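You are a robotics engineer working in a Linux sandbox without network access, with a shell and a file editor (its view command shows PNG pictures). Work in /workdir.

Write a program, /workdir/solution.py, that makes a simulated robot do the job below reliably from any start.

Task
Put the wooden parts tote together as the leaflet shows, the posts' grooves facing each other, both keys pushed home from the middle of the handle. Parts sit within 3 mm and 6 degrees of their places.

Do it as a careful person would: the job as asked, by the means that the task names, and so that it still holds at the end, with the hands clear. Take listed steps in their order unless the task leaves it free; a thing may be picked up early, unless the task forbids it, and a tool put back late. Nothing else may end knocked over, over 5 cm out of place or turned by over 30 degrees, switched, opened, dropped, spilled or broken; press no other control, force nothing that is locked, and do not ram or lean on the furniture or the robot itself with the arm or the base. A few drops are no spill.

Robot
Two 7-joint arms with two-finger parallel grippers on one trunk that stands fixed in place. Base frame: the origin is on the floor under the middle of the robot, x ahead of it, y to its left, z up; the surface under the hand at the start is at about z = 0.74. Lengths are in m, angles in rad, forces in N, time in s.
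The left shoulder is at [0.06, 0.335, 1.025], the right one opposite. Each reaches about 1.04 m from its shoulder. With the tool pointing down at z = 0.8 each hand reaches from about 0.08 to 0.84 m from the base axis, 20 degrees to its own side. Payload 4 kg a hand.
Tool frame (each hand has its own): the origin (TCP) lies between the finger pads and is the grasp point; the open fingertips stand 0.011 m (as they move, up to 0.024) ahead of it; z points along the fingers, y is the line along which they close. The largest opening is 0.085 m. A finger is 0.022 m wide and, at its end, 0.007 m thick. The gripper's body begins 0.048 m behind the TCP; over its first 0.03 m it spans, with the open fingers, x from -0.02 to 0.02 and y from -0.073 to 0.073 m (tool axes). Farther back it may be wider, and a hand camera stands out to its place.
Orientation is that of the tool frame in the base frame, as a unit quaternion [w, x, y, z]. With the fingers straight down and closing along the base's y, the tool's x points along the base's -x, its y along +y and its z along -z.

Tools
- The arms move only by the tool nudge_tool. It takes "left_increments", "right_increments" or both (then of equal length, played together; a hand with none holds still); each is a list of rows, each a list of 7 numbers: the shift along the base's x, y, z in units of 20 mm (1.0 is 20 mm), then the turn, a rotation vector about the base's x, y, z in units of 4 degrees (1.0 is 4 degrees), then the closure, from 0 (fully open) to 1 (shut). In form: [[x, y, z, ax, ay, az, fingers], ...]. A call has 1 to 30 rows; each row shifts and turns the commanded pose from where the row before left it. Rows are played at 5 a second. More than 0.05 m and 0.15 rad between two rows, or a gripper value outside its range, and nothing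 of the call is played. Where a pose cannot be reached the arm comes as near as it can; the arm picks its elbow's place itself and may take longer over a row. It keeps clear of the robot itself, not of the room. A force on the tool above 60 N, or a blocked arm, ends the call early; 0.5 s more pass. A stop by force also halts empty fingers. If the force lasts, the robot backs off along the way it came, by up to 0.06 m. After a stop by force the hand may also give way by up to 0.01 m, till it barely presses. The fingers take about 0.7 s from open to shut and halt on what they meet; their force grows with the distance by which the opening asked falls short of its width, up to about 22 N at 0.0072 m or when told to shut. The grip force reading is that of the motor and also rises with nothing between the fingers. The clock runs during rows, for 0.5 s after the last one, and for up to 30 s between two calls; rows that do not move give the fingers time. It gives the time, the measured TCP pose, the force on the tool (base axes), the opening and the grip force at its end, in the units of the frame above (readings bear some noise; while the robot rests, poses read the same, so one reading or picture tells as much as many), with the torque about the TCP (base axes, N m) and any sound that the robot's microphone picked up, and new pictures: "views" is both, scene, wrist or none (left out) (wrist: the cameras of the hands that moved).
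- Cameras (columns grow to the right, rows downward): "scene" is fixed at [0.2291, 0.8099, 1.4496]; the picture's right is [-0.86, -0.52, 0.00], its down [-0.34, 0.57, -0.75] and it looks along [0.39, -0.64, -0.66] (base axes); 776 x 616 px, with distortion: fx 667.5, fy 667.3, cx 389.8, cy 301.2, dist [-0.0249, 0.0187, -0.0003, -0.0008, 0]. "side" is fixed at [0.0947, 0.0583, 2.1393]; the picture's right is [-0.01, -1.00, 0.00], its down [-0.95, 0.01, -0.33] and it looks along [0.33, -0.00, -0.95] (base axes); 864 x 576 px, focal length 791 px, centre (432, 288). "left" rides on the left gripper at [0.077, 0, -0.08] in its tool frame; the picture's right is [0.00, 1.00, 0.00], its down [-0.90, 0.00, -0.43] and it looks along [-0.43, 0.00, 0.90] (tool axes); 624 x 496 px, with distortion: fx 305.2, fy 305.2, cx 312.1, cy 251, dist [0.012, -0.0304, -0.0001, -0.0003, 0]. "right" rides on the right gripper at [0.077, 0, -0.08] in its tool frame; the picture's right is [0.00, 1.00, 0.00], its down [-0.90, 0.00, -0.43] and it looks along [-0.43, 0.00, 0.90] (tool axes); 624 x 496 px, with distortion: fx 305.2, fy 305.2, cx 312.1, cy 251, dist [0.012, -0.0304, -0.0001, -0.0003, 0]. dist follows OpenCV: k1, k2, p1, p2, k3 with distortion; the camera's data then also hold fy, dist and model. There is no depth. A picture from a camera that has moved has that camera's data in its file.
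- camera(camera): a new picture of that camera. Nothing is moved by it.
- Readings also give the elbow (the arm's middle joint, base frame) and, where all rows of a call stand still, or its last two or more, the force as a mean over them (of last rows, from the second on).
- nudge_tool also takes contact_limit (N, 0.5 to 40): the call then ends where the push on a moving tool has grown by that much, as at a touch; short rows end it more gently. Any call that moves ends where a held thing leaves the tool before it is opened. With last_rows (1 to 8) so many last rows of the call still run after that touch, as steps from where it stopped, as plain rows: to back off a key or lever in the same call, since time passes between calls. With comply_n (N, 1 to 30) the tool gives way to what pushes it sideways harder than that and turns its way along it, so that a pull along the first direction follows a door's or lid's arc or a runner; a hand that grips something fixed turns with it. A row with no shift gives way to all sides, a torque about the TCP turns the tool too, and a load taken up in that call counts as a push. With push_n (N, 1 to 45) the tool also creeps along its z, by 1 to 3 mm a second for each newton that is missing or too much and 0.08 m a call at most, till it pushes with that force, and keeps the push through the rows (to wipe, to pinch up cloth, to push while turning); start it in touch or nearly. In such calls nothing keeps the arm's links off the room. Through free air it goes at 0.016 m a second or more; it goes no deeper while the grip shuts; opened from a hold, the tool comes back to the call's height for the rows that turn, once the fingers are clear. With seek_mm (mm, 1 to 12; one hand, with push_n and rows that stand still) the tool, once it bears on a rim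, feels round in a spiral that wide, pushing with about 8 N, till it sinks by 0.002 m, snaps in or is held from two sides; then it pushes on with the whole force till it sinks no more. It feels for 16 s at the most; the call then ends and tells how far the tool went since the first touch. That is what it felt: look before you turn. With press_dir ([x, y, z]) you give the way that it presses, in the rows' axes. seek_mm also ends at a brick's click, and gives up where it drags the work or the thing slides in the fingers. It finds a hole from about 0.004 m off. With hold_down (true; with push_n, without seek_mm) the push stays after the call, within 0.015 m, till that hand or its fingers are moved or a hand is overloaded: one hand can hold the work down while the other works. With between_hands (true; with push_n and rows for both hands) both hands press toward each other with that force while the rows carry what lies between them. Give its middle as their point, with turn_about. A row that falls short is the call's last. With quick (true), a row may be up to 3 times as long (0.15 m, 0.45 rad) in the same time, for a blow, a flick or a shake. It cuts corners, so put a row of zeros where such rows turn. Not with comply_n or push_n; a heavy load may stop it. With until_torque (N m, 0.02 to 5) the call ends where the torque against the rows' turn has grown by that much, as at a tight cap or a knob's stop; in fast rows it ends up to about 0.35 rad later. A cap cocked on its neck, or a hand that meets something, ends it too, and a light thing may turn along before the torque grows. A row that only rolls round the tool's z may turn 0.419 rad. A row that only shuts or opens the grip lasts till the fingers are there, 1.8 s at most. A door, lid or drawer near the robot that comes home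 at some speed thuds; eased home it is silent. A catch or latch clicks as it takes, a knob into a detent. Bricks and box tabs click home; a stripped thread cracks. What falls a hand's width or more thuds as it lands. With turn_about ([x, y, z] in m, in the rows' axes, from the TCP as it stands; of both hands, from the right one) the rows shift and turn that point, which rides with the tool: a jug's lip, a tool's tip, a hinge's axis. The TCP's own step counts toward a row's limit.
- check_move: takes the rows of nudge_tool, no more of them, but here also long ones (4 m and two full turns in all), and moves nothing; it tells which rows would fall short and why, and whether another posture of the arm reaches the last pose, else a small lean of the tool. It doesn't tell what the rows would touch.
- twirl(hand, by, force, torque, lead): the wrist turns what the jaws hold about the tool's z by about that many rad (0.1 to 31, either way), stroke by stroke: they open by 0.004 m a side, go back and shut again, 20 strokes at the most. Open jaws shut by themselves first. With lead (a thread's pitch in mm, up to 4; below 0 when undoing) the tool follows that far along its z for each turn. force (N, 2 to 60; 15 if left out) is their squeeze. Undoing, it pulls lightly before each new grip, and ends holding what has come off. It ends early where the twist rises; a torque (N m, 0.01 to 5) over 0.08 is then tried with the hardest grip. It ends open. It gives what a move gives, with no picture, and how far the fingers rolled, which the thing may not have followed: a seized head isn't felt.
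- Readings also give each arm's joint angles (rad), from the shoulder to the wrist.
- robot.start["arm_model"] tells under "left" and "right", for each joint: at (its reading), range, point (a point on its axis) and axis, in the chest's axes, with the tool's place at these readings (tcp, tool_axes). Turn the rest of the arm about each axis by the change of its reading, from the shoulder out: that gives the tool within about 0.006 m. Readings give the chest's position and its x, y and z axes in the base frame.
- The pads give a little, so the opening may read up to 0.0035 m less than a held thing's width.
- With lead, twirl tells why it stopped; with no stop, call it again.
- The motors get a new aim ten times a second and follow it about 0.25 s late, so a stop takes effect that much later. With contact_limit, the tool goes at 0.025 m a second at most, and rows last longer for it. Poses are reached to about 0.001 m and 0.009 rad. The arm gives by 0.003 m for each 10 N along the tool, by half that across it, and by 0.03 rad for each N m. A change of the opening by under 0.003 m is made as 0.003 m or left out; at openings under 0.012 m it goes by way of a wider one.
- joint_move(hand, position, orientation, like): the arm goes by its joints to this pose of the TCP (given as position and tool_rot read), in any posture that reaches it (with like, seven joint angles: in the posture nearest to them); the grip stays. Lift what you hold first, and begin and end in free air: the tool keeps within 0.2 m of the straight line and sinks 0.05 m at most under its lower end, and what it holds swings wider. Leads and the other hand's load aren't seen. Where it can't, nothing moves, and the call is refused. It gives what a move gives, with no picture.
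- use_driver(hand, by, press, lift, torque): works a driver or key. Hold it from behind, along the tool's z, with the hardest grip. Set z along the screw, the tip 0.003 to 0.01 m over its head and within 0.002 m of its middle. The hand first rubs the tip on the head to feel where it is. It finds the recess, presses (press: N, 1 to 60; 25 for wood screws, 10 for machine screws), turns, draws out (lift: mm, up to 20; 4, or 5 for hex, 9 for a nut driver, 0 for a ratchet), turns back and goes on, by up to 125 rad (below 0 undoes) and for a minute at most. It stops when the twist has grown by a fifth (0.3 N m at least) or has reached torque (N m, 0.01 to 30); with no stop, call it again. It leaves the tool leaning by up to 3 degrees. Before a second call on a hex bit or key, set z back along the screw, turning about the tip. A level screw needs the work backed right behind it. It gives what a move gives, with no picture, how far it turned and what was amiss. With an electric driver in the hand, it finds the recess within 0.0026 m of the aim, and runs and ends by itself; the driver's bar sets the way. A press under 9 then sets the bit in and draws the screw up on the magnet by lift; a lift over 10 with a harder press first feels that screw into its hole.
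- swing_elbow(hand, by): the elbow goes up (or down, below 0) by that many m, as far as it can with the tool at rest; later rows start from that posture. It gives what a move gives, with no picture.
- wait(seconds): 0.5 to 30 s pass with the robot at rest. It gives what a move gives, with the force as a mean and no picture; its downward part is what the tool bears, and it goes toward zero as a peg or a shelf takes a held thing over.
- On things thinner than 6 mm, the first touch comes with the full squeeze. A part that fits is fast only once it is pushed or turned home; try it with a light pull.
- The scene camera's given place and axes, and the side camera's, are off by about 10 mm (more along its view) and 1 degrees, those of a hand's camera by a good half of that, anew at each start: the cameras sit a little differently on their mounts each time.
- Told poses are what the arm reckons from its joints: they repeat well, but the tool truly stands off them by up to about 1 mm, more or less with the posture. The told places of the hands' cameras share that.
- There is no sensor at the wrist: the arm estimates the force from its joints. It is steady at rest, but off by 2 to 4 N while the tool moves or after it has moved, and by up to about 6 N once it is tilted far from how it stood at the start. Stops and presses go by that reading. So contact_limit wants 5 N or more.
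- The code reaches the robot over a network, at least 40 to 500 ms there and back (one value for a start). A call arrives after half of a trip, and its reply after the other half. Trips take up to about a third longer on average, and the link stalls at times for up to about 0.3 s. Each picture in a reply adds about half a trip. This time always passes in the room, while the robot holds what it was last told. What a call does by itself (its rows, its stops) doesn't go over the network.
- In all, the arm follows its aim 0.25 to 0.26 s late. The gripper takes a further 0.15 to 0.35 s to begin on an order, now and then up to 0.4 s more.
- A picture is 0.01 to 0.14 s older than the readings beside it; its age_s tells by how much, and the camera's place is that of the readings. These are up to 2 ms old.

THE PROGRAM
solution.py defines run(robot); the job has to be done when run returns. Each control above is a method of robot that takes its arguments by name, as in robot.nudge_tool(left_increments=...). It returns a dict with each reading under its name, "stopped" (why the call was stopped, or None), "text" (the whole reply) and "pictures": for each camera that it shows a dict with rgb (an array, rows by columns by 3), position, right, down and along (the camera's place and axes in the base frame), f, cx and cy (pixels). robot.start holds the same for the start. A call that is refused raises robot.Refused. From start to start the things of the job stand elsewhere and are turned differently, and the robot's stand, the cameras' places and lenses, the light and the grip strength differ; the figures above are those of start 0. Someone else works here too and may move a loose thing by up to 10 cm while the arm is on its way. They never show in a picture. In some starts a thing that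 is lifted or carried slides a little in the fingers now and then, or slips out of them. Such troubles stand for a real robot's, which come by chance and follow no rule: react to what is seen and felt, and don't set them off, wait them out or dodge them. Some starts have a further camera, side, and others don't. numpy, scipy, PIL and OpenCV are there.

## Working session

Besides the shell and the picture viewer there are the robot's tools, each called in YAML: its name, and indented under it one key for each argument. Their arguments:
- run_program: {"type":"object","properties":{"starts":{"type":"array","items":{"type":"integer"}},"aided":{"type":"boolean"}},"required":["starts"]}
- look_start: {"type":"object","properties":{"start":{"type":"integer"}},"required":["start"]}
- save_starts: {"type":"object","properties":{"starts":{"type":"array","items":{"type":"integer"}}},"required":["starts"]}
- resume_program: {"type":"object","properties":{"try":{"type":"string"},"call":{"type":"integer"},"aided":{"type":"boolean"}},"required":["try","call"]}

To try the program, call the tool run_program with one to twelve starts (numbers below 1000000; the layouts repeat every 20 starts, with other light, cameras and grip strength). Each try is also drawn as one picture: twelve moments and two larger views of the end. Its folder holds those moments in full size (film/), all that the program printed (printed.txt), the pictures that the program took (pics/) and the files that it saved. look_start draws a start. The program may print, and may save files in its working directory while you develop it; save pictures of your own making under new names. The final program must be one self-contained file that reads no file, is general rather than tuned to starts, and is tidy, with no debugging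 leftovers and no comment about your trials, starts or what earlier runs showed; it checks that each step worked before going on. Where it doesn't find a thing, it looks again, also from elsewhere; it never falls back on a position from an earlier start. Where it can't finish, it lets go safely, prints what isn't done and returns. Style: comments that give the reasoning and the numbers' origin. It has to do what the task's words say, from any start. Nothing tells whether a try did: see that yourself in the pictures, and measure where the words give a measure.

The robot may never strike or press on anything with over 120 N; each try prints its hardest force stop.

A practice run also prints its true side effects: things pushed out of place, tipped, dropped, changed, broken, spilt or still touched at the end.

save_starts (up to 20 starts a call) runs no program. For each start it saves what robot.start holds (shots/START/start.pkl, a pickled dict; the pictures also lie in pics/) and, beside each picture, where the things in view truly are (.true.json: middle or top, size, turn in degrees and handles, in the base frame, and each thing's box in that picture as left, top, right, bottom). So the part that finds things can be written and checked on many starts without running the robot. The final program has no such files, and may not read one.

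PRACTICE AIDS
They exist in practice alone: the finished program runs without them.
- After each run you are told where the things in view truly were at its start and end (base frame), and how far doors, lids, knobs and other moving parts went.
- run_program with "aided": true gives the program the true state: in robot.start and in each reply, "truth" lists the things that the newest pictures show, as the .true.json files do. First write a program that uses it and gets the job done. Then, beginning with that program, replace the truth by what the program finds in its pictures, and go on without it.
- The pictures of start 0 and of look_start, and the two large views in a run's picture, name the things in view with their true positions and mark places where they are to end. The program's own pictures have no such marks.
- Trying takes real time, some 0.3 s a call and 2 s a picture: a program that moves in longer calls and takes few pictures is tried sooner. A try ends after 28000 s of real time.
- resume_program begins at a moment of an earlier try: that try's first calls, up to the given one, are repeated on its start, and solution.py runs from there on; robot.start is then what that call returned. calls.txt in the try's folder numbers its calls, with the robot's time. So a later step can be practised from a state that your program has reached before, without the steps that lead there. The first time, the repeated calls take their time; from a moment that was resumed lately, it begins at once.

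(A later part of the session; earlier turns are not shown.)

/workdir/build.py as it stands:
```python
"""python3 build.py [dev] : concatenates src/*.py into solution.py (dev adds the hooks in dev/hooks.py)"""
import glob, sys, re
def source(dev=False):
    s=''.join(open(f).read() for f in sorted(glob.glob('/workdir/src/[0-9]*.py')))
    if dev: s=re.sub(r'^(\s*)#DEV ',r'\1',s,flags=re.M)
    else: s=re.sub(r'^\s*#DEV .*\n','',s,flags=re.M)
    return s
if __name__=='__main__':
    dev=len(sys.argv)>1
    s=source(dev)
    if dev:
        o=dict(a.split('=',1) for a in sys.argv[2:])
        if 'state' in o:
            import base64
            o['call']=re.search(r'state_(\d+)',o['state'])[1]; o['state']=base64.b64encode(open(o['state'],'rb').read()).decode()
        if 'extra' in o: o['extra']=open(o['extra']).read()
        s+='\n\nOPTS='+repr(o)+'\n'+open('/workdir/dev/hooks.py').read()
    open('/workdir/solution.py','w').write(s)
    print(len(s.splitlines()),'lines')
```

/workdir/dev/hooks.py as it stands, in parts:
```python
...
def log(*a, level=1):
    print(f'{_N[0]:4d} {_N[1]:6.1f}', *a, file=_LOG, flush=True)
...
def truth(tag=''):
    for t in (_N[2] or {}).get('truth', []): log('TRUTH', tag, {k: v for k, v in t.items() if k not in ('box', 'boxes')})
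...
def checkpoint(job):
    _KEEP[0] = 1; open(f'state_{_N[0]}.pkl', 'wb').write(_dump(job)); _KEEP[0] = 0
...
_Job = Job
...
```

```bash
cd /workdir; cat > dev/x_guard.py <<'EOF'
# practice: gives up early, so that a hopeless try doesn't take hours
_adv0 = _Job.advance
_G = {}
def _guard(self, seat):
    if _G.get('seat') is not seat: _G.update(seat=seat, t=_N[1])
    if seat.steps > 16 or _N[1] - _G['t'] > 1500:
        log('FATAL guard', seat.kind.name, seat.steps); truth('fatal'); checkpoint(self); raise SystemError('guard')
    return _adv0(self, seat)
_Job.advance = _guard
EOF
cp -r src dev/src_019; (cd dev; timeout 200 python3 mock.py 0 4 2>&1 | tail -2); python3 build.py dev extra=dev/x_guard.py
```

```text
PLAN key [  -0. -102.] right from [ -42. -381.] tool z [ 0.   -0.21 -0.98] y [1. 0. 0.] at [  0. -12.  29.] area 130
start 4 [465. -30.] ok calls 709 rows 3326 pics 181 cpu 31
2562 lines
```

run_program:
  starts: [79,68,71,66,60,61,62,63,64,65,67,69]

```text
start 79: the program ran to its end; ended at 1758 s after 1156 calls; force stops 0; side effects: none; picture: runs/019_start79/film.png
truly, at the start (base frame, m): grooved post middle [0.385, -0.12, 0.807], turned -90.0 degrees; grooved post middle [0.385, -0.18, 0.807], turned 0.0 degrees; grooved post middle [0.385, -0.24, 0.807], turned -90.0 degrees; grooved post middle [0.385, -0.3, 0.807], turned -180.0 degrees; long divider middle [0.615, 0.355, 0.787], turned -90.0 degrees; tall end panel middle [0.615, -0.135, 0.839], turned -90.0 degrees; side panel middle [0.56, 0.355, 0.793], turned -90.0 degrees; top rail middle [0.435, 0.355, 0.766], turned -90.0 degrees; handle key middle [0.341, -0.234, 0.762], turned 145.0 degrees; tall end panel middle [0.615, -0.275, 0.839], turned -90.0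 degrees; side panel middle [0.505, 0.355, 0.793], turned -90.0 degrees; top rail middle [0.375, 0.355, 0.766], turned -90.0 degrees; handle key middle [0.395, -0.347, 0.753], turned 28.0 degrees; short divider middle [0.55, -0.135, 0.784], turned -90.0 degrees; short divider middle [0.55, -0.275, 0.784], turned -90.0 degrees; short divider middle [0.485, -0.135, 0.784], turned -90.0 degrees
truly, at the end (base frame, m): grooved post middle [0.455, -0.035, 0.811], turned 0.0 degrees; grooved post middle [0.455, 0.175, 0.811], turned -90.0 degrees; grooved post middle [0.575, 0.175, 0.811], turned -180.0 degrees; grooved post middle [0.575, -0.035, 0.811], turned 90.0 degrees; long divider middle [0.515, 0.07, 0.799], turned 90.0 degrees; tall end panel middle [0.515, 0.175, 0.857], turned 0.0 degrees; side panel middle [0.455, 0.07, 0.811], turned 90.0 degrees; top rail middle [0.575, 0.07, 0.856], turned -90.0 degrees; handle key middle [0.516, -0.038, 0.93], turned -90.0 degrees; tall end panel middle [0.516, -0.035, 0.857], turned 180.0 degrees; side panel middle [0.575, 0.07, 0.811], turned -90.0 degrees; top rail middle [0.455, 0.07, 0.856], turned 90.0 degrees; handle key middle [0.515, 0.178, 0.931], turned 90.0 degrees; short divider middle [0.516, 0.07, 0.802], turned 0.0 degrees; short divider middle [0.515, 0.019, 0.802], turned 0.0 degrees; short divider middle [0.515, 0.121, 0.802], turned -180.0 degrees
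Setback: the end panel slipped out of the fingers.
Setback: the short divider is not where it was.
The tote is complete.

start 68: the program ran to its end; ended at 1590 s after 1006 calls; force stops 0; side effects: none; picture: runs/019_start68/film.png
truly, at the start (base frame, m): grooved post middle [0.535, -0.17, 0.807], turned -90.0 degrees; grooved post middle [0.535, -0.23, 0.807], turned 0.0 degrees; grooved post middle [0.535, -0.29, 0.807], turned -90.0 degrees; grooved post middle [0.535, -0.35, 0.807], turned -180.0 degrees; long divider middle [0.765, 0.305, 0.787], turned -90.0 degrees; tall end panel middle [0.765, -0.185, 0.839], turned -90.0 degrees; side panel middle [0.71, 0.305, 0.793], turned -90.0 degrees; top rail middle [0.585, 0.305, 0.766], turned -90.0 degrees; handle key middle [0.636, -0.295, 0.762], turned 0.0 degrees; tall end panel middle [0.765, -0.325, 0.839], turned -90.0 degrees; side panel middle [0.655, 0.305, 0.793], turned -90.0 degrees; top rail middle [0.525, 0.305, 0.766], turned -90.0 degrees; handle key middle [0.494, -0.4, 0.757], turned 139.0 degrees; short divider middle [0.7, -0.185, 0.784], turned -90.0 degrees; short divider middle [0.7, -0.325, 0.784], turned -90.0 degrees; short divider middle [0.635, -0.185, 0.784], turned -90.0 degrees
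truly, at the end (base frame, m): grooved post middle [0.605, -0.085, 0.811], turned 0.0 degrees; grooved post middle [0.605, 0.126, 0.811], turned -90.0 degrees; grooved post middle [0.725, 0.126, 0.811], turned -180.0 degrees; grooved post middle [0.725, -0.085, 0.811], turned 90.0 degrees; long divider middle [0.665, 0.02, 0.799], turned -90.0 degrees; tall end panel middle [0.664, 0.126, 0.857], turned -180.0 degrees; side panel middle [0.605, 0.02, 0.811], turned -90.0 degrees; top rail middle [0.605, 0.02, 0.856], turned -90.0 degrees; handle key middle [0.665, -0.087, 0.931], turned -90.0 degrees; tall end panel middle [0.665, -0.085, 0.857], turned 0.0 degrees; side panel middle [0.725, 0.02, 0.811], turned -90.0 degrees; top rail middle [0.725, 0.02, 0.856], turned -90.0 degrees; handle key middle [0.665, 0.128, 0.93], turned 90.0 degrees; short divider middle [0.666, 0.02, 0.802], turned -180.0 degrees; short divider middle [0.665, -0.03, 0.802], turned 0.0 degrees; short divider middle [0.665, 0.072, 0.802], turned 180.0 degrees
The tote is complete.

start 71: the program ran to its end; ended at 1701 s after 1161 calls; force stops 0; side effects: none; picture: runs/019_start71/film.png
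truly, at the start (base frame, m): grooved post middle [0.435, -0.22, 0.807], turned -90.0 degrees; grooved post middle [0.435, -0.28, 0.807], turned 0.0 degrees; grooved post middle [0.435, -0.34, 0.807], turned -90.0 degrees; grooved post middle [0.435, -0.4, 0.807], turned -180.0 degrees; long divider middle [0.665, 0.255, 0.787], turned -90.0 degrees; tall end panel middle [0.665, -0.235, 0.839], turned -90.0 degrees; side panel middle [0.61, 0.255, 0.793], turned -90.0 degrees; top rail middle [0.485, 0.255, 0.766], turned -90.0 degrees; handle key middle [0.498, -0.331, 0.762], turned 56.0 degrees; tall end panel middle [0.665, -0.375, 0.839], turned -90.0 degrees; side panel middle [0.555, 0.255, 0.793], turned -90.0 degrees; top rail middle [0.425, 0.255, 0.766], turned -90.0 degrees; handle key middle [0.488, -0.448, 0.748], turned 4.0 degrees; short divider middle [0.6, -0.235, 0.784], turned -90.0 degrees; short divider middle [0.6, -0.375, 0.784], turned -90.0 degrees; short divider middle [0.535, -0.235, 0.784], turned -90.0 degrees
truly, at the end (base frame, m): grooved post middle [0.505, -0.135, 0.811], turned 0.0 degrees; grooved post middle [0.505, 0.075, 0.811], turned -90.0 degrees; grooved post middle [0.625, 0.075, 0.811], turned -180.0 degrees; grooved post middle [0.625, -0.135, 0.811], turned 90.0 degrees; long divider middle [0.565, -0.03, 0.799], turned 90.0 degrees; tall end panel middle [0.565, -0.135, 0.857], turned 180.0 degrees; side panel middle [0.505, -0.031, 0.811], turned 90.0 degrees; top rail middle [0.506, -0.03, 0.856], turned -90.0 degrees; handle key middle [0.565, 0.078, 0.93], turned 90.0 degrees; tall end panel middle [0.565, 0.075, 0.857], turned -180.0 degrees; side panel middle [0.625, -0.03, 0.811], turned 90.0 degrees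; top rail middle [0.625, -0.03, 0.856], turned 90.0 degrees; handle key middle [0.565, -0.138, 0.93], turned -90.0 degrees; short divider middle [0.565, -0.03, 0.802], turned -180.0 degrees; short divider middle [0.566, -0.081, 0.802], turned 0.0 degrees; short divider middle [0.565, 0.021, 0.802], turned -180.0 degrees
Setback: the short divider slipped out of the fingers.
Setback: the short divider has slid too far in the fingers.
Setback: the short divider slipped out of the fingers.
Setback: the fingers missed the key.
The tote is complete.

start 66: the program ran to its end; ended at 2194 s after 1479 calls; force stops 0; side effects: none; picture: runs/019_start66/film.png
truly, at the start (base frame, m): grooved post middle [0.485, -0.07, 0.807], turned -90.0 degrees; grooved post middle [0.485, -0.13, 0.807], turned 0.0 degrees; grooved post middle [0.485, -0.19, 0.807], turned -90.0 degrees; grooved post middle [0.485, -0.25, 0.807], turned -180.0 degrees; long divider middle [0.715, 0.405, 0.787], turned -90.0 degrees; tall end panel middle [0.715, -0.085, 0.839], turned -90.0 degrees; side panel middle [0.66, 0.405, 0.793], turned -90.0 degrees; top rail middle [0.535, 0.405, 0.766], turned -90.0 degrees; handle key middle [0.559, -0.174, 0.762], turned -131.0 degrees; tall end panel middle [0.715, -0.225, 0.839], turned -90.0 degrees; side panel middle [0.605, 0.405, 0.793], turned -90.0 degrees; top rail middle [0.475, 0.405, 0.766], turned -90.0 degrees; handle key middle [0.561, -0.291, 0.762], turned -45.0 degrees; short divider middle [0.65, -0.085, 0.784], turned -90.0 degrees; short divider middle [0.65, -0.225, 0.784], turned -90.0 degrees; short divider middle [0.585, -0.085, 0.784], turned -90.0 degrees
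truly, at the end (base frame, m): grooved post middle [0.675, 0.225, 0.811], turned -180.0 degrees; grooved post middle [0.675, 0.015, 0.811], turned 90.0 degrees; grooved post middle [0.555, 0.225, 0.811], turned -90.0 degrees; grooved post middle [0.555, 0.015, 0.811], turned 0.0 degrees; long divider middle [0.616, 0.12, 0.799], turned -90.0 degrees; tall end panel middle [0.615, 0.225, 0.857], turned 180.0 degrees; side panel middle [0.555, 0.12, 0.811], turned -90.0 degrees; top rail middle [0.555, 0.12, 0.856], turned -90.0 degrees; handle key middle [0.615, 0.012, 0.931], turned -90.0 degrees; tall end panel middle [0.615, 0.015, 0.857], turned -180.0 degrees; side panel middle [0.676, 0.12, 0.811], turned 90.0 degrees; top rail middle [0.675, 0.12, 0.856], turned -90.0 degrees; handle key middle [0.615, 0.228, 0.931], turned 90.0 degrees; short divider middle [0.616, 0.069, 0.802], turned -180.0 degrees; short divider middle [0.616, 0.12, 0.802], turned 0.0 degrees; short divider middle [0.616, 0.171, 0.802], turned -180.0 degrees
Setback: the post would not go in.
Setback: the short divider slipped out of the fingers.
Setback: the short divider is not where it was.
Setback: the short divider is not where it was.
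Setback: the short divider has slid too far in the fingers.
Setback: the short divider is not where it was.
Setback: the short divider is not where it was.
Setback: the short divider is not where it was.
The tote is complete.

start 60: the program ran to its end; ended at 1438 s after 1128 calls; force stops 0; side effects: none; picture: runs/019_start60/film.png
truly, at the start (base frame, m): grooved post middle [0.485, -0.07, 0.807], turned -90.0 degrees; grooved post middle [0.485, -0.13, 0.807], turned 0.0 degrees; grooved post middle [0.485, -0.19, 0.807], turned -90.0 degrees; grooved post middle [0.485, -0.25, 0.807], turned 180.0 degrees; long divider middle [0.715, 0.405, 0.787], turned -90.0 degrees; tall end panel middle [0.715, -0.085, 0.839], turned -90.0 degrees; side panel middle [0.66, 0.405, 0.793], turned -90.0 degrees; top rail middle [0.535, 0.405, 0.766], turned -90.0 degrees; handle key middle [0.587, -0.231, 0.762], turned 36.0 degrees; tall end panel middle [0.715, -0.225, 0.839], turned -90.0 degrees; side panel middle [0.605, 0.405, 0.793], turned -90.0 degrees; top rail middle [0.475, 0.405, 0.766], turned -90.0 degrees; handle key middle [0.493, -0.319, 0.748], turned 36.0 degrees; short divider middle [0.65, -0.085, 0.784], turned -90.0 degrees; short divider middle [0.65, -0.225, 0.784], turned -90.0 degrees; short divider middle [0.585, -0.085, 0.784], turned -90.0 degrees
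truly, at the end (base frame, m): grooved post middle [0.675, 0.225, 0.811], turned -180.0 degrees; grooved post middle [0.675, 0.015, 0.811], turned 90.0 degrees; grooved post middle [0.555, 0.225, 0.811], turned -90.0 degrees; grooved post middle [0.556, 0.015, 0.811], turned 0.0 degrees; long divider middle [0.616, 0.12, 0.799], turned -90.0 degrees; tall end panel middle [0.615, 0.225, 0.857], turned -180.0 degrees; side panel middle [0.556, 0.12, 0.811], turned -90.0 degrees; top rail middle [0.555, 0.119, 0.856], turned -90.0 degrees; handle key middle [0.616, 0.012, 0.931], turned -90.0 degrees; tall end panel middle [0.616, 0.015, 0.857], turned 180.0 degrees; side panel middle [0.676, 0.12, 0.811], turned 90.0 degrees; top rail middle [0.675, 0.12, 0.856], turned -90.0 degrees; handle key middle [0.615, 0.228, 0.931], turned 90.0 degrees; short divider middle [0.616, 0.121, 0.802], turned 180.0 degrees; short divider middle [0.616, 0.07, 0.802], turned 0.0 degrees; short divider middle [0.616, 0.172, 0.802], turned 180.0 degrees
The tote is complete.

start 61: the program ran to its end; ended at 1564 s after 1083 calls; force stops 0; side effects: none; picture: runs/019_start61/film.png
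truly, at the start (base frame, m): grooved post middle [0.485, -0.17, 0.807], turned -90.0 degrees; grooved post middle [0.485, -0.23, 0.807], turned 0.0 degrees; grooved post middle [0.485, -0.29, 0.807], turned -90.0 degrees; grooved post middle [0.485, -0.35, 0.807], turned -180.0 degrees; long divider middle [0.715, 0.305, 0.787], turned -90.0 degrees; tall end panel middle [0.715, -0.185, 0.839], turned -90.0 degrees; side panel middle [0.66, 0.305, 0.793], turned -90.0 degrees; top rail middle [0.535, 0.305, 0.766], turned -90.0 degrees; handle key middle [0.54, -0.251, 0.762], turned -70.0 degrees; tall end panel middle [0.715, -0.325, 0.839], turned -90.0 degrees; side panel middle [0.605, 0.305, 0.793], turned -90.0 degrees; top rail middle [0.475, 0.305, 0.766], turned -90.0 degrees; handle key middle [0.586, -0.355, 0.762], turned 0.0 degrees; short divider middle [0.65, -0.185, 0.784], turned -90.0 degrees; short divider middle [0.65, -0.325, 0.784], turned -90.0 degrees; short divider middle [0.585, -0.185, 0.784], turned -90.0 degrees
truly, at the end (base frame, m): grooved post middle [0.555, -0.085, 0.811], turned 1.0 degrees; grooved post middle [0.555, 0.126, 0.811], turned -90.0 degrees; grooved post middle [0.675, 0.126, 0.812], turned -180.0 degrees; grooved post middle [0.675, -0.085, 0.811], turned 90.0 degrees; long divider middle [0.616, 0.02, 0.799], turned -90.0 degrees; tall end panel middle [0.615, 0.126, 0.857], turned -180.0 degrees; side panel middle [0.556, 0.02, 0.811], turned 90.0 degrees; top rail middle [0.555, 0.02, 0.856], turned 90.0 degrees; handle key middle [0.615, 0.129, 0.931], turned 90.0 degrees; tall end panel middle [0.615, -0.084, 0.857], turned 180.0 degrees; side panel middle [0.676, 0.02, 0.811], turned -90.0 degrees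; top rail middle [0.677, 0.022, 0.863], turned 91.0 degrees; handle key middle [0.615, -0.087, 0.931], turned -90.0 degrees; short divider middle [0.616, 0.021, 0.802], turned 0.0 degrees; short divider middle [0.616, -0.031, 0.802], turned 0.0 degrees; short divider middle [0.615, 0.071, 0.802], turned -180.0 degrees
Setback: the post slipped out of the fingers.
Setback: the short divider has slid too far in the fingers.
Setback: the handle would not go in.
The tote is complete.

start 62: the program ran to its end; ended at 1579 s after 945 calls; force stops 0; side effects: none; picture: runs/019_start62/film.png
truly, at the start (base frame, m): grooved post middle [0.435, -0.22, 0.807], turned -90.0 degrees; grooved post middle [0.435, -0.28, 0.807], turned 0.0 degrees; grooved post middle [0.435, -0.34, 0.807], turned -90.0 degrees; grooved post middle [0.435, -0.4, 0.807], turned -180.0 degrees; long divider middle [0.665, 0.255, 0.787], turned -90.0 degrees; tall end panel middle [0.665, -0.235, 0.839], turned -90.0 degrees; side panel middle [0.61, 0.255, 0.793], turned -90.0 degrees; top rail middle [0.485, 0.255, 0.766], turned -90.0 degrees; handle key middle [0.517, -0.332, 0.762], turned 137.0 degrees; tall end panel middle [0.665, -0.375, 0.839], turned -90.0 degrees; side panel middle [0.555, 0.255, 0.793], turned -90.0 degrees; top rail middle [0.425, 0.255, 0.766], turned -90.0 degrees; handle key middle [0.485, -0.469, 0.748], turned 42.0 degrees; short divider middle [0.6, -0.235, 0.784], turned -90.0 degrees; short divider middle [0.6, -0.375, 0.784], turned -90.0 degrees; short divider middle [0.535, -0.235, 0.784], turned -90.0 degrees
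truly, at the end (base frame, m): grooved post middle [0.506, -0.135, 0.811], turned 0.0 degrees; grooved post middle [0.625, -0.135, 0.811], turned 90.0 degrees; grooved post middle [0.625, 0.075, 0.811], turned -180.0 degrees; grooved post middle [0.505, 0.075, 0.811], turned -90.0 degrees; long divider middle [0.566, -0.03, 0.799], turned 90.0 degrees; tall end panel middle [0.566, -0.135, 0.857], turned -180.0 degrees; side panel middle [0.506, -0.03, 0.811], turned 90.0 degrees; top rail middle [0.506, -0.03, 0.856], turned -90.0 degrees; handle key middle [0.566, -0.138, 0.931], turned -90.0 degrees; tall end panel middle [0.565, 0.075, 0.857], turned -180.0 degrees; side panel middle [0.626, -0.03, 0.811], turned 90.0 degrees; top rail middle [0.625, -0.029, 0.856], turned 90.0 degrees; handle key middle [0.565, 0.078, 0.93], turned 90.0 degrees; short divider middle [0.566, -0.03, 0.802], turned 1.0 degrees; short divider middle [0.566, -0.081, 0.802], turned -179.0 degrees; short divider middle [0.566, 0.021, 0.802], turned -180.0 degrees
The tote is complete.

start 63: the program ran to its end; ended at 1517 s after 964 calls; force stops 0; side effects: none; picture: runs/019_start63/film.png
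truly, at the start (base frame, m): grooved post middle [0.485, -0.17, 0.807], turned -90.0 degrees; grooved post middle [0.485, -0.23, 0.807], turned 0.0 degrees; grooved post middle [0.485, -0.29, 0.807], turned -90.0 degrees; grooved post middle [0.485, -0.35, 0.807], turned -180.0 degrees; long divider middle [0.715, 0.305, 0.787], turned -90.0 degrees; tall end panel middle [0.715, -0.185, 0.839], turned -90.0 degrees; side panel middle [0.66, 0.305, 0.793], turned -90.0 degrees; top rail middle [0.535, 0.305, 0.766], turned -90.0 degrees; handle key middle [0.569, -0.312, 0.762], turned -177.0 degrees; tall end panel middle [0.715, -0.325, 0.839], turned -90.0 degrees; side panel middle [0.605, 0.305, 0.793], turned -90.0 degrees; top rail middle [0.475, 0.305, 0.766], turned -90.0 degrees; handle key middle [0.448, -0.41, 0.748], turned 45.0 degrees; short divider middle [0.65, -0.185, 0.784], turned -90.0 degrees; short divider middle [0.65, -0.325, 0.784], turned -90.0 degrees; short divider middle [0.585, -0.185, 0.784], turned -90.0 degrees
truly, at the end (base frame, m): grooved post middle [0.555, -0.085, 0.811], turned 0.0 degrees; grooved post middle [0.555, 0.126, 0.811], turned -90.0 degrees; grooved post middle [0.675, 0.126, 0.811], turned 180.0 degrees; grooved post middle [0.675, -0.085, 0.811], turned 90.0 degrees; long divider middle [0.616, 0.021, 0.799], turned -90.0 degrees; tall end panel middle [0.616, 0.126, 0.857], turned 180.0 degrees; side panel middle [0.556, 0.021, 0.811], turned 90.0 degrees; top rail middle [0.556, 0.02, 0.856], turned 90.0 degrees; handle key middle [0.616, 0.129, 0.93], turned 90.0 degrees; tall end panel middle [0.615, -0.084, 0.857], turned -180.0 degrees; side panel middle [0.676, 0.02, 0.811], turned -90.0 degrees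; top rail middle [0.676, 0.02, 0.856], turned 90.0 degrees; handle key middle [0.615, -0.087, 0.931], turned -90.0 degrees; short divider middle [0.615, 0.021, 0.802], turned -1.0 degrees; short divider middle [0.616, -0.03, 0.802], turned 0.0 degrees; short divider middle [0.616, 0.071, 0.802], turned 180.0 degrees
Setback: the post would not go in.
The tote is complete.

start 64: the program ran to its end; ended at 1363 s after 900 calls; force stops 0; side effects: none; picture: runs/019_start64/film.png
truly, at the start (base frame, m): grooved post middle [0.335, -0.22, 0.807], turned -90.0 degrees; grooved post middle [0.335, -0.28, 0.807], turned 0.0 degrees; grooved post middle [0.335, -0.34, 0.807], turned -90.0 degrees; grooved post middle [0.335, -0.4, 0.807], turned 180.0 degrees; long divider middle [0.565, 0.255, 0.787], turned -90.0 degrees; tall end panel middle [0.565, -0.235, 0.839], turned -90.0 degrees; side panel middle [0.51, 0.255, 0.793], turned -90.0 degrees; top rail middle [0.385, 0.255, 0.766], turned -90.0 degrees; handle key middle [0.436, -0.345, 0.762], turned 0.0 degrees; tall end panel middle [0.565, -0.375, 0.839], turned -90.0 degrees; side panel middle [0.455, 0.255, 0.793], turned -90.0 degrees; top rail middle [0.325, 0.255, 0.766], turned -90.0 degrees; handle key middle [0.429, -0.408, 0.762], turned 29.0 degrees; short divider middle [0.5, -0.235, 0.784], turned -90.0 degrees; short divider middle [0.5, -0.375, 0.784], turned -90.0 degrees; short divider middle [0.435, -0.235, 0.784], turned -90.0 degrees
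truly, at the end (base frame, m): grooved post middle [0.525, 0.075, 0.811], turned 180.0 degrees; grooved post middle [0.525, -0.135, 0.811], turned 90.0 degrees; grooved post middle [0.405, -0.135, 0.811], turned 0.0 degrees; grooved post middle [0.405, 0.075, 0.811], turned -90.0 degrees; long divider middle [0.465, -0.03, 0.799], turned 90.0 degrees; tall end panel middle [0.465, -0.135, 0.857], turned -180.0 degrees; side panel middle [0.405, -0.03, 0.811], turned 90.0 degrees; top rail middle [0.525, -0.03, 0.856], turned 90.0 degrees; handle key middle [0.466, -0.138, 0.931], turned -90.0 degrees; tall end panel middle [0.465, 0.075, 0.857], turned -180.0 degrees; side panel middle [0.525, -0.03, 0.811], turned 90.0 degrees; top rail middle [0.406, -0.03, 0.856], turned -90.0 degrees; handle key middle [0.465, 0.078, 0.93], turned 90.0 degrees; short divider middle [0.465, -0.03, 0.802], turned 0.0 degrees; short divider middle [0.465, -0.08, 0.802], turned -180.0 degrees; short divider middle [0.465, 0.021, 0.802], turned 0.0 degrees
The tote is complete.

start 65: the program ran to its end; ended at 1439 s after 937 calls; force stops 0; side effects: none; picture: runs/019_start65/film.png
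truly, at the start (base frame, m): grooved post middle [0.435, -0.17, 0.807], turned -90.0 degrees; grooved post middle [0.435, -0.23, 0.807], turned 0.0 degrees; grooved post middle [0.435, -0.29, 0.807], turned -90.0 degrees; grooved post middle [0.435, -0.35, 0.807], turned -180.0 degrees; long divider middle [0.665, 0.305, 0.787], turned -90.0 degrees; tall end panel middle [0.665, -0.185, 0.839], turned -90.0 degrees; side panel middle [0.61, 0.305, 0.793], turned -90.0 degrees; top rail middle [0.485, 0.305, 0.766], turned -90.0 degrees; handle key middle [0.536, -0.295, 0.762], turned 0.0 degrees; tall end panel middle [0.665, -0.325, 0.839], turned -90.0 degrees; side panel middle [0.555, 0.305, 0.793], turned -90.0 degrees; top rail middle [0.425, 0.305, 0.766], turned -90.0 degrees; handle key middle [0.434, -0.412, 0.748], turned -94.0 degrees; short divider middle [0.6, -0.185, 0.784], turned -90.0 degrees; short divider middle [0.6, -0.325, 0.784], turned -90.0 degrees; short divider middle [0.535, -0.185, 0.784], turned -90.0 degrees
truly, at the end (base frame, m): grooved post middle [0.505, -0.085, 0.811], turned 0.0 degrees; grooved post middle [0.505, 0.125, 0.811], turned -90.0 degrees; grooved post middle [0.625, -0.085, 0.811], turned 90.0 degrees; grooved post middle [0.625, 0.125, 0.811], turned -180.0 degrees; long divider middle [0.565, 0.02, 0.799], turned 90.0 degrees; tall end panel middle [0.565, -0.085, 0.857], turned 180.0 degrees; side panel middle [0.505, 0.02, 0.811], turned 90.0 degrees; top rail middle [0.625, 0.02, 0.856], turned 90.0 degrees; handle key middle [0.565, -0.088, 0.93], turned -90.0 degrees; tall end panel middle [0.565, 0.125, 0.857], turned -180.0 degrees; side panel middle [0.625, 0.02, 0.811], turned -90.0 degrees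; top rail middle [0.506, 0.02, 0.856], turned -90.0 degrees; handle key middle [0.565, 0.128, 0.93], turned 90.0 degrees; short divider middle [0.565, 0.02, 0.802], turned 0.0 degrees; short divider middle [0.565, -0.03, 0.802], turned 0.0 degrees; short divider middle [0.565, 0.071, 0.802], turned 180.0 degrees
The tote is complete.

start 67: the program ran to its end; ended at 1601 s after 1021 calls; force stops 0; side effects: none; picture: runs/019_start67/film.png
truly, at the start (base frame, m): grooved post middle [0.335, -0.22, 0.807], turned -90.0 degrees; grooved post middle [0.335, -0.28, 0.807], turned 0.0 degrees; grooved post middle [0.335, -0.34, 0.807], turned -90.0 degrees; grooved post middle [0.335, -0.4, 0.807], turned 180.0 degrees; long divider middle [0.565, 0.255, 0.787], turned -90.0 degrees; tall end panel middle [0.565, -0.235, 0.839], turned -90.0 degrees; side panel middle [0.51, 0.255, 0.793], turned -90.0 degrees; top rail middle [0.385, 0.255, 0.766], turned -90.0 degrees; handle key middle [0.436, -0.345, 0.762], turned 0.0 degrees; tall end panel middle [0.565, -0.375, 0.839], turned -90.0 degrees; side panel middle [0.455, 0.255, 0.793], turned -90.0 degrees; top rail middle [0.325, 0.255, 0.766], turned -90.0 degrees; handle key middle [0.352, -0.491, 0.748], turned 23.0 degrees; short divider middle [0.5, -0.235, 0.784], turned -90.0 degrees; short divider middle [0.5, -0.375, 0.784], turned -90.0 degrees; short divider middle [0.435, -0.235, 0.784], turned -90.0 degrees
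truly, at the end (base frame, m): grooved post middle [0.525, 0.075, 0.811], turned -180.0 degrees; grooved post middle [0.406, -0.135, 0.811], turned 0.0 degrees; grooved post middle [0.405, 0.075, 0.811], turned -90.0 degrees; grooved post middle [0.525, -0.135, 0.811], turned 90.0 degrees; long divider middle [0.465, -0.03, 0.799], turned 90.0 degrees; tall end panel middle [0.466, -0.135, 0.857], turned 180.0 degrees; side panel middle [0.405, -0.03, 0.811], turned -90.0 degrees; top rail middle [0.525, -0.03, 0.856], turned 90.0 degrees; handle key middle [0.466, -0.138, 0.931], turned -90.0 degrees; tall end panel middle [0.465, 0.076, 0.857], turned -180.0 degrees; side panel middle [0.525, -0.03, 0.811], turned 90.0 degrees; top rail middle [0.406, -0.03, 0.856], turned -90.0 degrees; handle key middle [0.465, 0.079, 0.931], turned 90.0 degrees; short divider middle [0.466, -0.03, 0.802], turned 0.0 degrees; short divider middle [0.465, -0.081, 0.802], turned 180.0 degrees; short divider middle [0.465, 0.021, 0.802], turned 0.0 degrees
Setback: the long divider slipped out of the fingers.
The tote is complete.

start 69: the program ran to its end; ended at 1693 s after 1052 calls; force stops 0; side effects: none; picture: runs/019_start69/film.png
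truly, at the start (base frame, m): grooved post middle [0.385, -0.17, 0.807], turned -90.0 degrees; grooved post middle [0.385, -0.23, 0.807], turned 0.0 degrees; grooved post middle [0.385, -0.29, 0.807], turned -90.0 degrees; grooved post middle [0.385, -0.35, 0.807], turned -180.0 degrees; long divider middle [0.615, 0.305, 0.787], turned -90.0 degrees; tall end panel middle [0.615, -0.185, 0.839], turned -90.0 degrees; side panel middle [0.56, 0.305, 0.793], turned -90.0 degrees; top rail middle [0.435, 0.305, 0.766], turned -90.0 degrees; handle key middle [0.486, -0.295, 0.762], turned 0.0 degrees; tall end panel middle [0.615, -0.325, 0.839], turned -90.0 degrees; side panel middle [0.505, 0.305, 0.793], turned -90.0 degrees; top rail middle [0.375, 0.305, 0.766], turned -90.0 degrees; handle key middle [0.486, -0.355, 0.762], turned 0.0 degrees; short divider middle [0.55, -0.185, 0.784], turned -90.0 degrees; short divider middle [0.55, -0.325, 0.784], turned -90.0 degrees; short divider middle [0.485, -0.185, 0.784], turned -90.0 degrees
truly, at the end (base frame, m): grooved post middle [0.455, -0.085, 0.811], turned 0.0 degrees; grooved post middle [0.455, 0.125, 0.811], turned -90.0 degrees; grooved post middle [0.575, 0.125, 0.811], turned -180.0 degrees; grooved post middle [0.575, -0.085, 0.811], turned 90.0 degrees; long divider middle [0.515, 0.02, 0.799], turned 90.0 degrees; tall end panel middle [0.516, -0.085, 0.857], turned -180.0 degrees; side panel middle [0.455, 0.02, 0.811], turned 90.0 degrees; top rail middle [0.576, 0.02, 0.856], turned -90.0 degrees; handle key middle [0.516, -0.087, 0.931], turned -90.0 degrees; tall end panel middle [0.515, 0.125, 0.857], turned -180.0 degrees; side panel middle [0.575, 0.02, 0.811], turned 90.0 degrees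; top rail middle [0.456, 0.02, 0.856], turned -90.0 degrees; handle key middle [0.515, 0.128, 0.931], turned 90.0 degrees; short divider middle [0.515, 0.02, 0.802], turned 0.0 degrees; short divider middle [0.515, -0.031, 0.802], turned 180.0 degrees; short divider middle [0.515, 0.071, 0.802], turned -180.0 degrees
Setback: the short divider slipped out of the fingers.
Setback: the top rail is not where it was.
The tote is complete.
```

```bash
cd /workdir; ls runs/019_start61 | head -40 | tr '\n' ' '; grep -vE "   play|raised|TRUTH|borne out|candidate" runs/019_start61/log.txt | awk '/PLAN top rail/{f=1} f' | cut -c1-210 | head -120
```

```text
calls.txt film film.png fits.pkl log.txt pics printed.txt solution.py state_1032.pkl state_1053.pkl state_112.pkl state_169.pkl state_204.pkl state_213.pkl state_271.pkl state_303.pkl state_365.pkl state_427.pkl state_460.pkl state_498.pkl state_541.pkl state_612.pkl state_649.pkl state_686.pkl state_734.pkl state_77.pkl state_771.pkl state_859.pkl state_901.pkl state_939.pkl state_964.pkl state_996.pkl  686  984.8 PLAN top rail [60.  0.] left from [-140.  285.] tool z [ 0.    0.21 -0.98] y [-1.  0.  0.] at [ 0. -2. 22.] area 130
 692  994.1   pick look [-0.37  0.01  0.06] [-0.02 -0.14 -0.08] arm [-0.03  0.46  0.08]
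 713 1029.5   watch 12 doubt [0.39, 0.64] [  99. -170.  137.]
 720 1039.5    slide [0. 0.] 0.0 0
 720 1039.5   observe 0.84 moved [-0.2  0.3 -0.4] [-0.5  0.2 -0.1] base [0.24 0.01]
 720 1039.5    host post [-0.2 -0.1  0.2] [ 0.1  0.1 -0.8] 0
 720 1039.5    host post [ 0.1 -0.2 -0.1] [-0.3 -0.3 -1.1] 0
 723 1041.7    slide [0. 0.] 0.0 0
 723 1041.7   observe 0.88 moved [ 0.1 -0.   0. ] [ 0.2 -0.  -0. ] base [ 0.24 -0.06]
 724 1043.8    poise [[0.48, 0.25, -0.27], [-0.25, 0.26, 0.84]]
 725 1045.0    poise [[0.57, -0.0, -0.04], [-0.41, 0.0, -0.37]]
 726 1046.2    poise [[-0.61, 0.3, 0.66], [0.18, 0.31, 0.33]]
 727 1048.3   pushed to 4 [[-0.41, -0.2, 0.26], [0.38, -0.19, -0.07]] [ 0.  -0.1  2.4]
 728 1049.9   pushed to 15.5 [[-1.04, -0.15, 0.17], [0.17, -0.15, 0.4]] [1.5 0.5 5.6]
 730 1049.9    slide [0. 0.] 0.0 0
 730 1049.9   observe 0.88 moved [ 0.2 -0.1  0.1] [-0.  -0.1  0. ] base [ 0.23 -0.04]
 730 1049.9   seen [[-0.71, -0.29, 0.04], [0.3, -0.29, 0.04]]
 734 1053.1   SITS top rail 0.92 [-0.17 -0.18  0.06] [0.11 0.99 0.46] gain 0
 734 1053.1 PLAN top rail [-60.   0.] left from [-80. 285.] tool z [ 0.  0. -1.] y [1. 0. 0.] at [ 0.  0. 20.] area 130
 741 1064.8   pick look [0.17 0.51 0.01] [ 0.04  0.04 -0.09] arm [ 0.3  -0.57  0.81]
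 754 1089.3   watch 8 doubt [0.48, 0.75] [ 142. -244.  102.]
 758 1092.5    slide [-1.  0.] -0.0 1
 758 1092.5   observe 0.96 moved [-1.   0.3 -0.2] [ 0.1 -0.1 -0. ] base [0.11 0.17]
 758 1092.5    host post [0. 0. 0.] [0. 0. 0.] 0
 758 1092.5    host post [-0.2 -0.1 -0. ] [ 0.1  0.  -0.5] 0
 761 1094.8    slide [0. 0.] 0.0 0
 761 1094.8   observe 0.97 moved [-0.3  0.  -0. ] [ 0.2 -0.1 -0. ] base [0.11 0.12]
 762 1096.9    poise [[-1.03, 0.05, 0.61], [-0.56, 0.05, -0.39]]
 763 1098.1    poise [[0.07, 0.55, 0.71], [0.54, 0.55, -0.29]]
 764 1100.1   pushed to 4 [[0.0, 0.15, -0.52], [0.46, 0.15, 0.56]] [0.1 0.1 2.4]
 765 1101.7   pushed to 15.5 [[-0.3, 0.25, -0.42], [0.17, 0.25, 0.66]] [-0.2  0.4  7.2]
 767 1101.7    slide [0. 0.] 0.0 0
 767 1101.7   observe 0.9 moved [ 0.3  0.  -0. ] [-0.3  0.2  0. ] base [0.15 0.11]
 767 1101.7   seen [[-0.51, 0.48, -0.02], [-0.24, 0.48, 0.08]]
 771 1105.4   SITS top rail 0.95 [-0.35 -0.07 -0.22] [0.1  0.38 0.04] gain 0
 771 1105.4 PLAN handle [0. 0.] left from [-155.    0.] tool z [ 0.    0.21 -0.98] y [-1.  0.  0.] at [ 0. -2. 21.] area 130
 776 1112.0   pick look [ 0.21 -1.55  0.06] [-0.16 -0.16 -0.01] arm [-0.61  0.14  0.72]
 793 1139.6   watch 10 doubt [0.42, 1.06] [-114. -195.   82.]
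 806 1154.4    slide [-1.  1.] -0.0 21
 806 1154.4   observe 0.9 moved [-2.4  0.2  1.1] [-0.2  0.4 -0.1] base [0.65 0.07]
 806 1154.4    host end panel [-0.1 -0.2 -0.2] [ 0.1  0.8 -0.2] 1
 806 1154.4    host end panel [0. 0. 0.] [0. 0. 0.] 0
 809 1156.6    slide [0. 0.] 0.0 0
 809 1156.6   observe 0.91 moved [-0.2 -0.   0. ] [-0.1  0.   0. ] base [ 0.7  -0.13]
 810 1158.6    poise [[0.63, 0.17, -0.7], [-0.09, 0.17, -0.47]]
 811 1159.8    poise [[0.72, 0.27, -0.41], [-0.06, 0.27, -0.17]]
 812 1161.1    poise [[0.53, 0.17, -0.41], [-0.19, 0.17, -0.17]]
 813 1163.1   pushed to 4 [[0.62, 0.01, 4.19], [-0.16, 0.01, 5.01]] [ 1.6 -0.1  1.1]
 815 1163.1    slide [0. 0.] 0.0 0
 815 1163.1   observe 0.9 moved [ 0.1  0.  -0. ] [0.1 0.1 0. ] base [ 0.68 -0.06]
 815 1163.1   seen [[0.81, 0.36, 32.05], [0.02, 0.36, 32.7]]
 819 1165.8    slide [0. 0.] 0.0 0
 819 1165.8   observe 0.91 moved [-0.  0.  0.] [-0.  0.  0.] base [ 0.6  -0.06]
 820 1167.8    poise [[-0.02, 0.22, -0.12], [-0.8, 0.22, 0.37]]
 821 1169.1    poise [[-0.17, 0.2, 0.93], [1.18, 0.2, -0.39]]
 822 1170.3    poise [[-1.37, 0.1, 1.33], [-0.02, 0.1, 0.01]]
 823 1172.3   pushed to 4 [[0.28, -1.04, -0.01], [0.42, -1.03, 1.99]] [ 0.3 -0.4  3.8]
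 824 1174.3   pushed to 34.5 [[0.84, 0.88, 18.31], [0.35, 0.88, 18.17]] [ 0.2 -1.   0.5]
 826 1174.3    slide [ 1. -2.] 8.0 82
 826 1174.3   observe 0.89 moved [-0.7  0.  -0.6] [-0.   7.2  0. ] base [0.66 0.08]
 826 1174.3   seen [[0.52, -2.54, 6.31], [0.22, -0.94, 32.17]]
 830 1179.1    slide [0. 0.] 0.0 0
 830 1179.1   observe 0.9 moved [ 0.6  0.  -0.1] [0. 0. 0.] base [0.44 0.03]
 831 1181.1    poise [[0.2, -0.49, -0.19], [-0.87, -0.49, 0.3]]
 832 1182.3    poise [[-0.26, -0.02, -0.15], [0.48, -0.02, 0.64]]
 833 1184.4   pushed to 4 [[0.01, 0.16, 3.12], [0.7, 0.16, 3.03]] [ 0.9 -0.3  1.4]
 835 1184.4    slide [0. 0.] 0.0 0
 835 1184.4   observe 0.92 moved [ 0.4 -0.  -0.1] [-0.1 -0.   0. ] base [0.28 0.14]
 835 1184.4   seen [[-0.98, -0.02, 30.82], [-0.31, -0.02, 30.84]]
 836 1186.5 TROUBLE the handle would not go in
 840 1191.2   watch 11 doubt [0.26, 1.07] [-135.  -77.  110.]
 847 1199.2    slide [0. 0.] 0.0 0
 847 1199.2   observe 0.89 moved [ 0.4  0.  -0.1] [ 0.1 -0.  -0. ] base [-0.38 -0.04]
 847 1199.2    host end panel [-0.5 -0.4 -0.1] [-0.1 -2.2 -0.2] 24
 847 1199.2    host end panel [-1.2 -0.2  0. ] [ 0.  -2.4 -0.4] 12
 850 1201.2    slide [0. 0.] 0.0 0
 850 1201.2   observe 0.89 moved [-0.3  0.   0.1] [ 0.1 -0.  -0. ] base [0.2  0.37]
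 851 1203.3    poise [[-0.11, -0.28, -0.51], [0.05, -0.28, -0.45]]
 852 1205.3   pushed to 4 [[-0.81, -0.55, 0.29], [-0.64, -0.55, 0.35]] [ 1.1 -0.5  0. ]
 853 1208.3   pushed to 34.5 [[0.2, -0.14, -1.41], [0.37, -0.14, -1.35]] [0.5 0.3 2.8]
 855 1208.3    slide [0. 0.] 0.0 0
 855 1208.3   observe 0.85 moved [-0.1  0.  -0.1] [-0.3 -0.   0. ] base [0.29 0.37]
 855 1208.3   seen [[0.74, 0.29, -0.77], [0.33, 0.29, -1.15]]
 859 1211.6   SITS handle 0.86 [ 0.9  -0.85 -0.17] [ 0.04  0.08 -0.02] gain 0
 859 1211.6   patches key []
 859 1211.6   patches key []
 859 1211.6   patches key []
 859 1211.6   patches key []
 859 1211.6   patches key []
 859 1211.6   patches key []
 859 1211.6   patches key []
 879 1240.9   patches key [(-75.0, -265.0, -0.0, 0.66), (-38.0, -379.0, -0.0, 0.42)]
 901 1269.1 FOUND key [ -75.  -271.7    7.6] up [-0.01 -0.    1.  ] heading -70
 901 1269.1 PLAN key [  0. 102.] right from [ -77. -266.] tool z [-0.    0.26 -0.96] y [ 1.  0. -0.] at [  0. -18.  28.] area 100
 909 1292.1   pick look [-0.48  0.18  0.83] [ 0.21  1.78 -0.61] arm [-0.02  0.13  0.23]
 923 1314.2   watch 11 doubt [0.22, 0.27] [  3. 182.  58.]
 930 1324.6    slide [0. 0.] 0.0 0
 930 1324.6   observe 0.76 moved [-0.3 -0.5  0.8] [-0.4 -0.9  0.4] base [0.43 0.16]
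 930 1324.6    host end panel [0. 0. 0.] [0. 0. 0.] 0
 933 1326.8    slide [0. 0.] 0.0 0
 933 1326.8   observe 0.8 moved [-0.   0.3 -0.1] [ 0.3  0.5 -0.1] base [0.45 0.17]
 934 1328.9    poise [[0.48, -0.01, -0.35], [0.48, -0.03, -0.35]]
 935 1330.1    poise [[0.2, -0.54, 0.25], [0.2, -0.52, 0.25]]
 936 1332.5   key to 6.0 [[-0.04, -1.27, 0.28], [-0.04, -1.25, 0.29]] [ 0.5 -3.6  0.5]
 937 1333.9   key to 3.5 [[-0.39, 0.71, 0.21], [-0.39, 0.72, 0.22]] [ 0.  -1.8  0.1]
 939 1336.4 PRESS left (0, -1) 1.5
 953 1357.2   squeezed 42.8 36.0 grip 10.4 [ 0.6 -1.8  1.1]
 955 1359.4   squeezed 36.0 29.6 grip 10.7 [-0.4 -0.7  2.7]
 957 1361.6   squeezed 29.6 23.2 grip 10.8 [-0.1 -0.8  3.2]
 959 1368.3   squeezed 23.2 19.2 grip 20.8 [-0.1 -0.9  4.5]
 961 1374.9   squeezed 19.2 19.2 grip 41.7 [ 0.  -0.6  5.1]
 964 1378.7   patches key []
 964 1378.7   patches key []
 964 1378.7   patches key []
 964 1378.7   patches key []
 964 1378.7   patches key []
 964 1378.7   patches key []
 964 1378.7   patches key []
 972 1390.8   patches key [(-38.0, -378.0, -0.0, 0.55)]
 996 1418.4 FOUND key [ -29.  -375.     7.6] up [ 0. -0.  1.] heading 0
```

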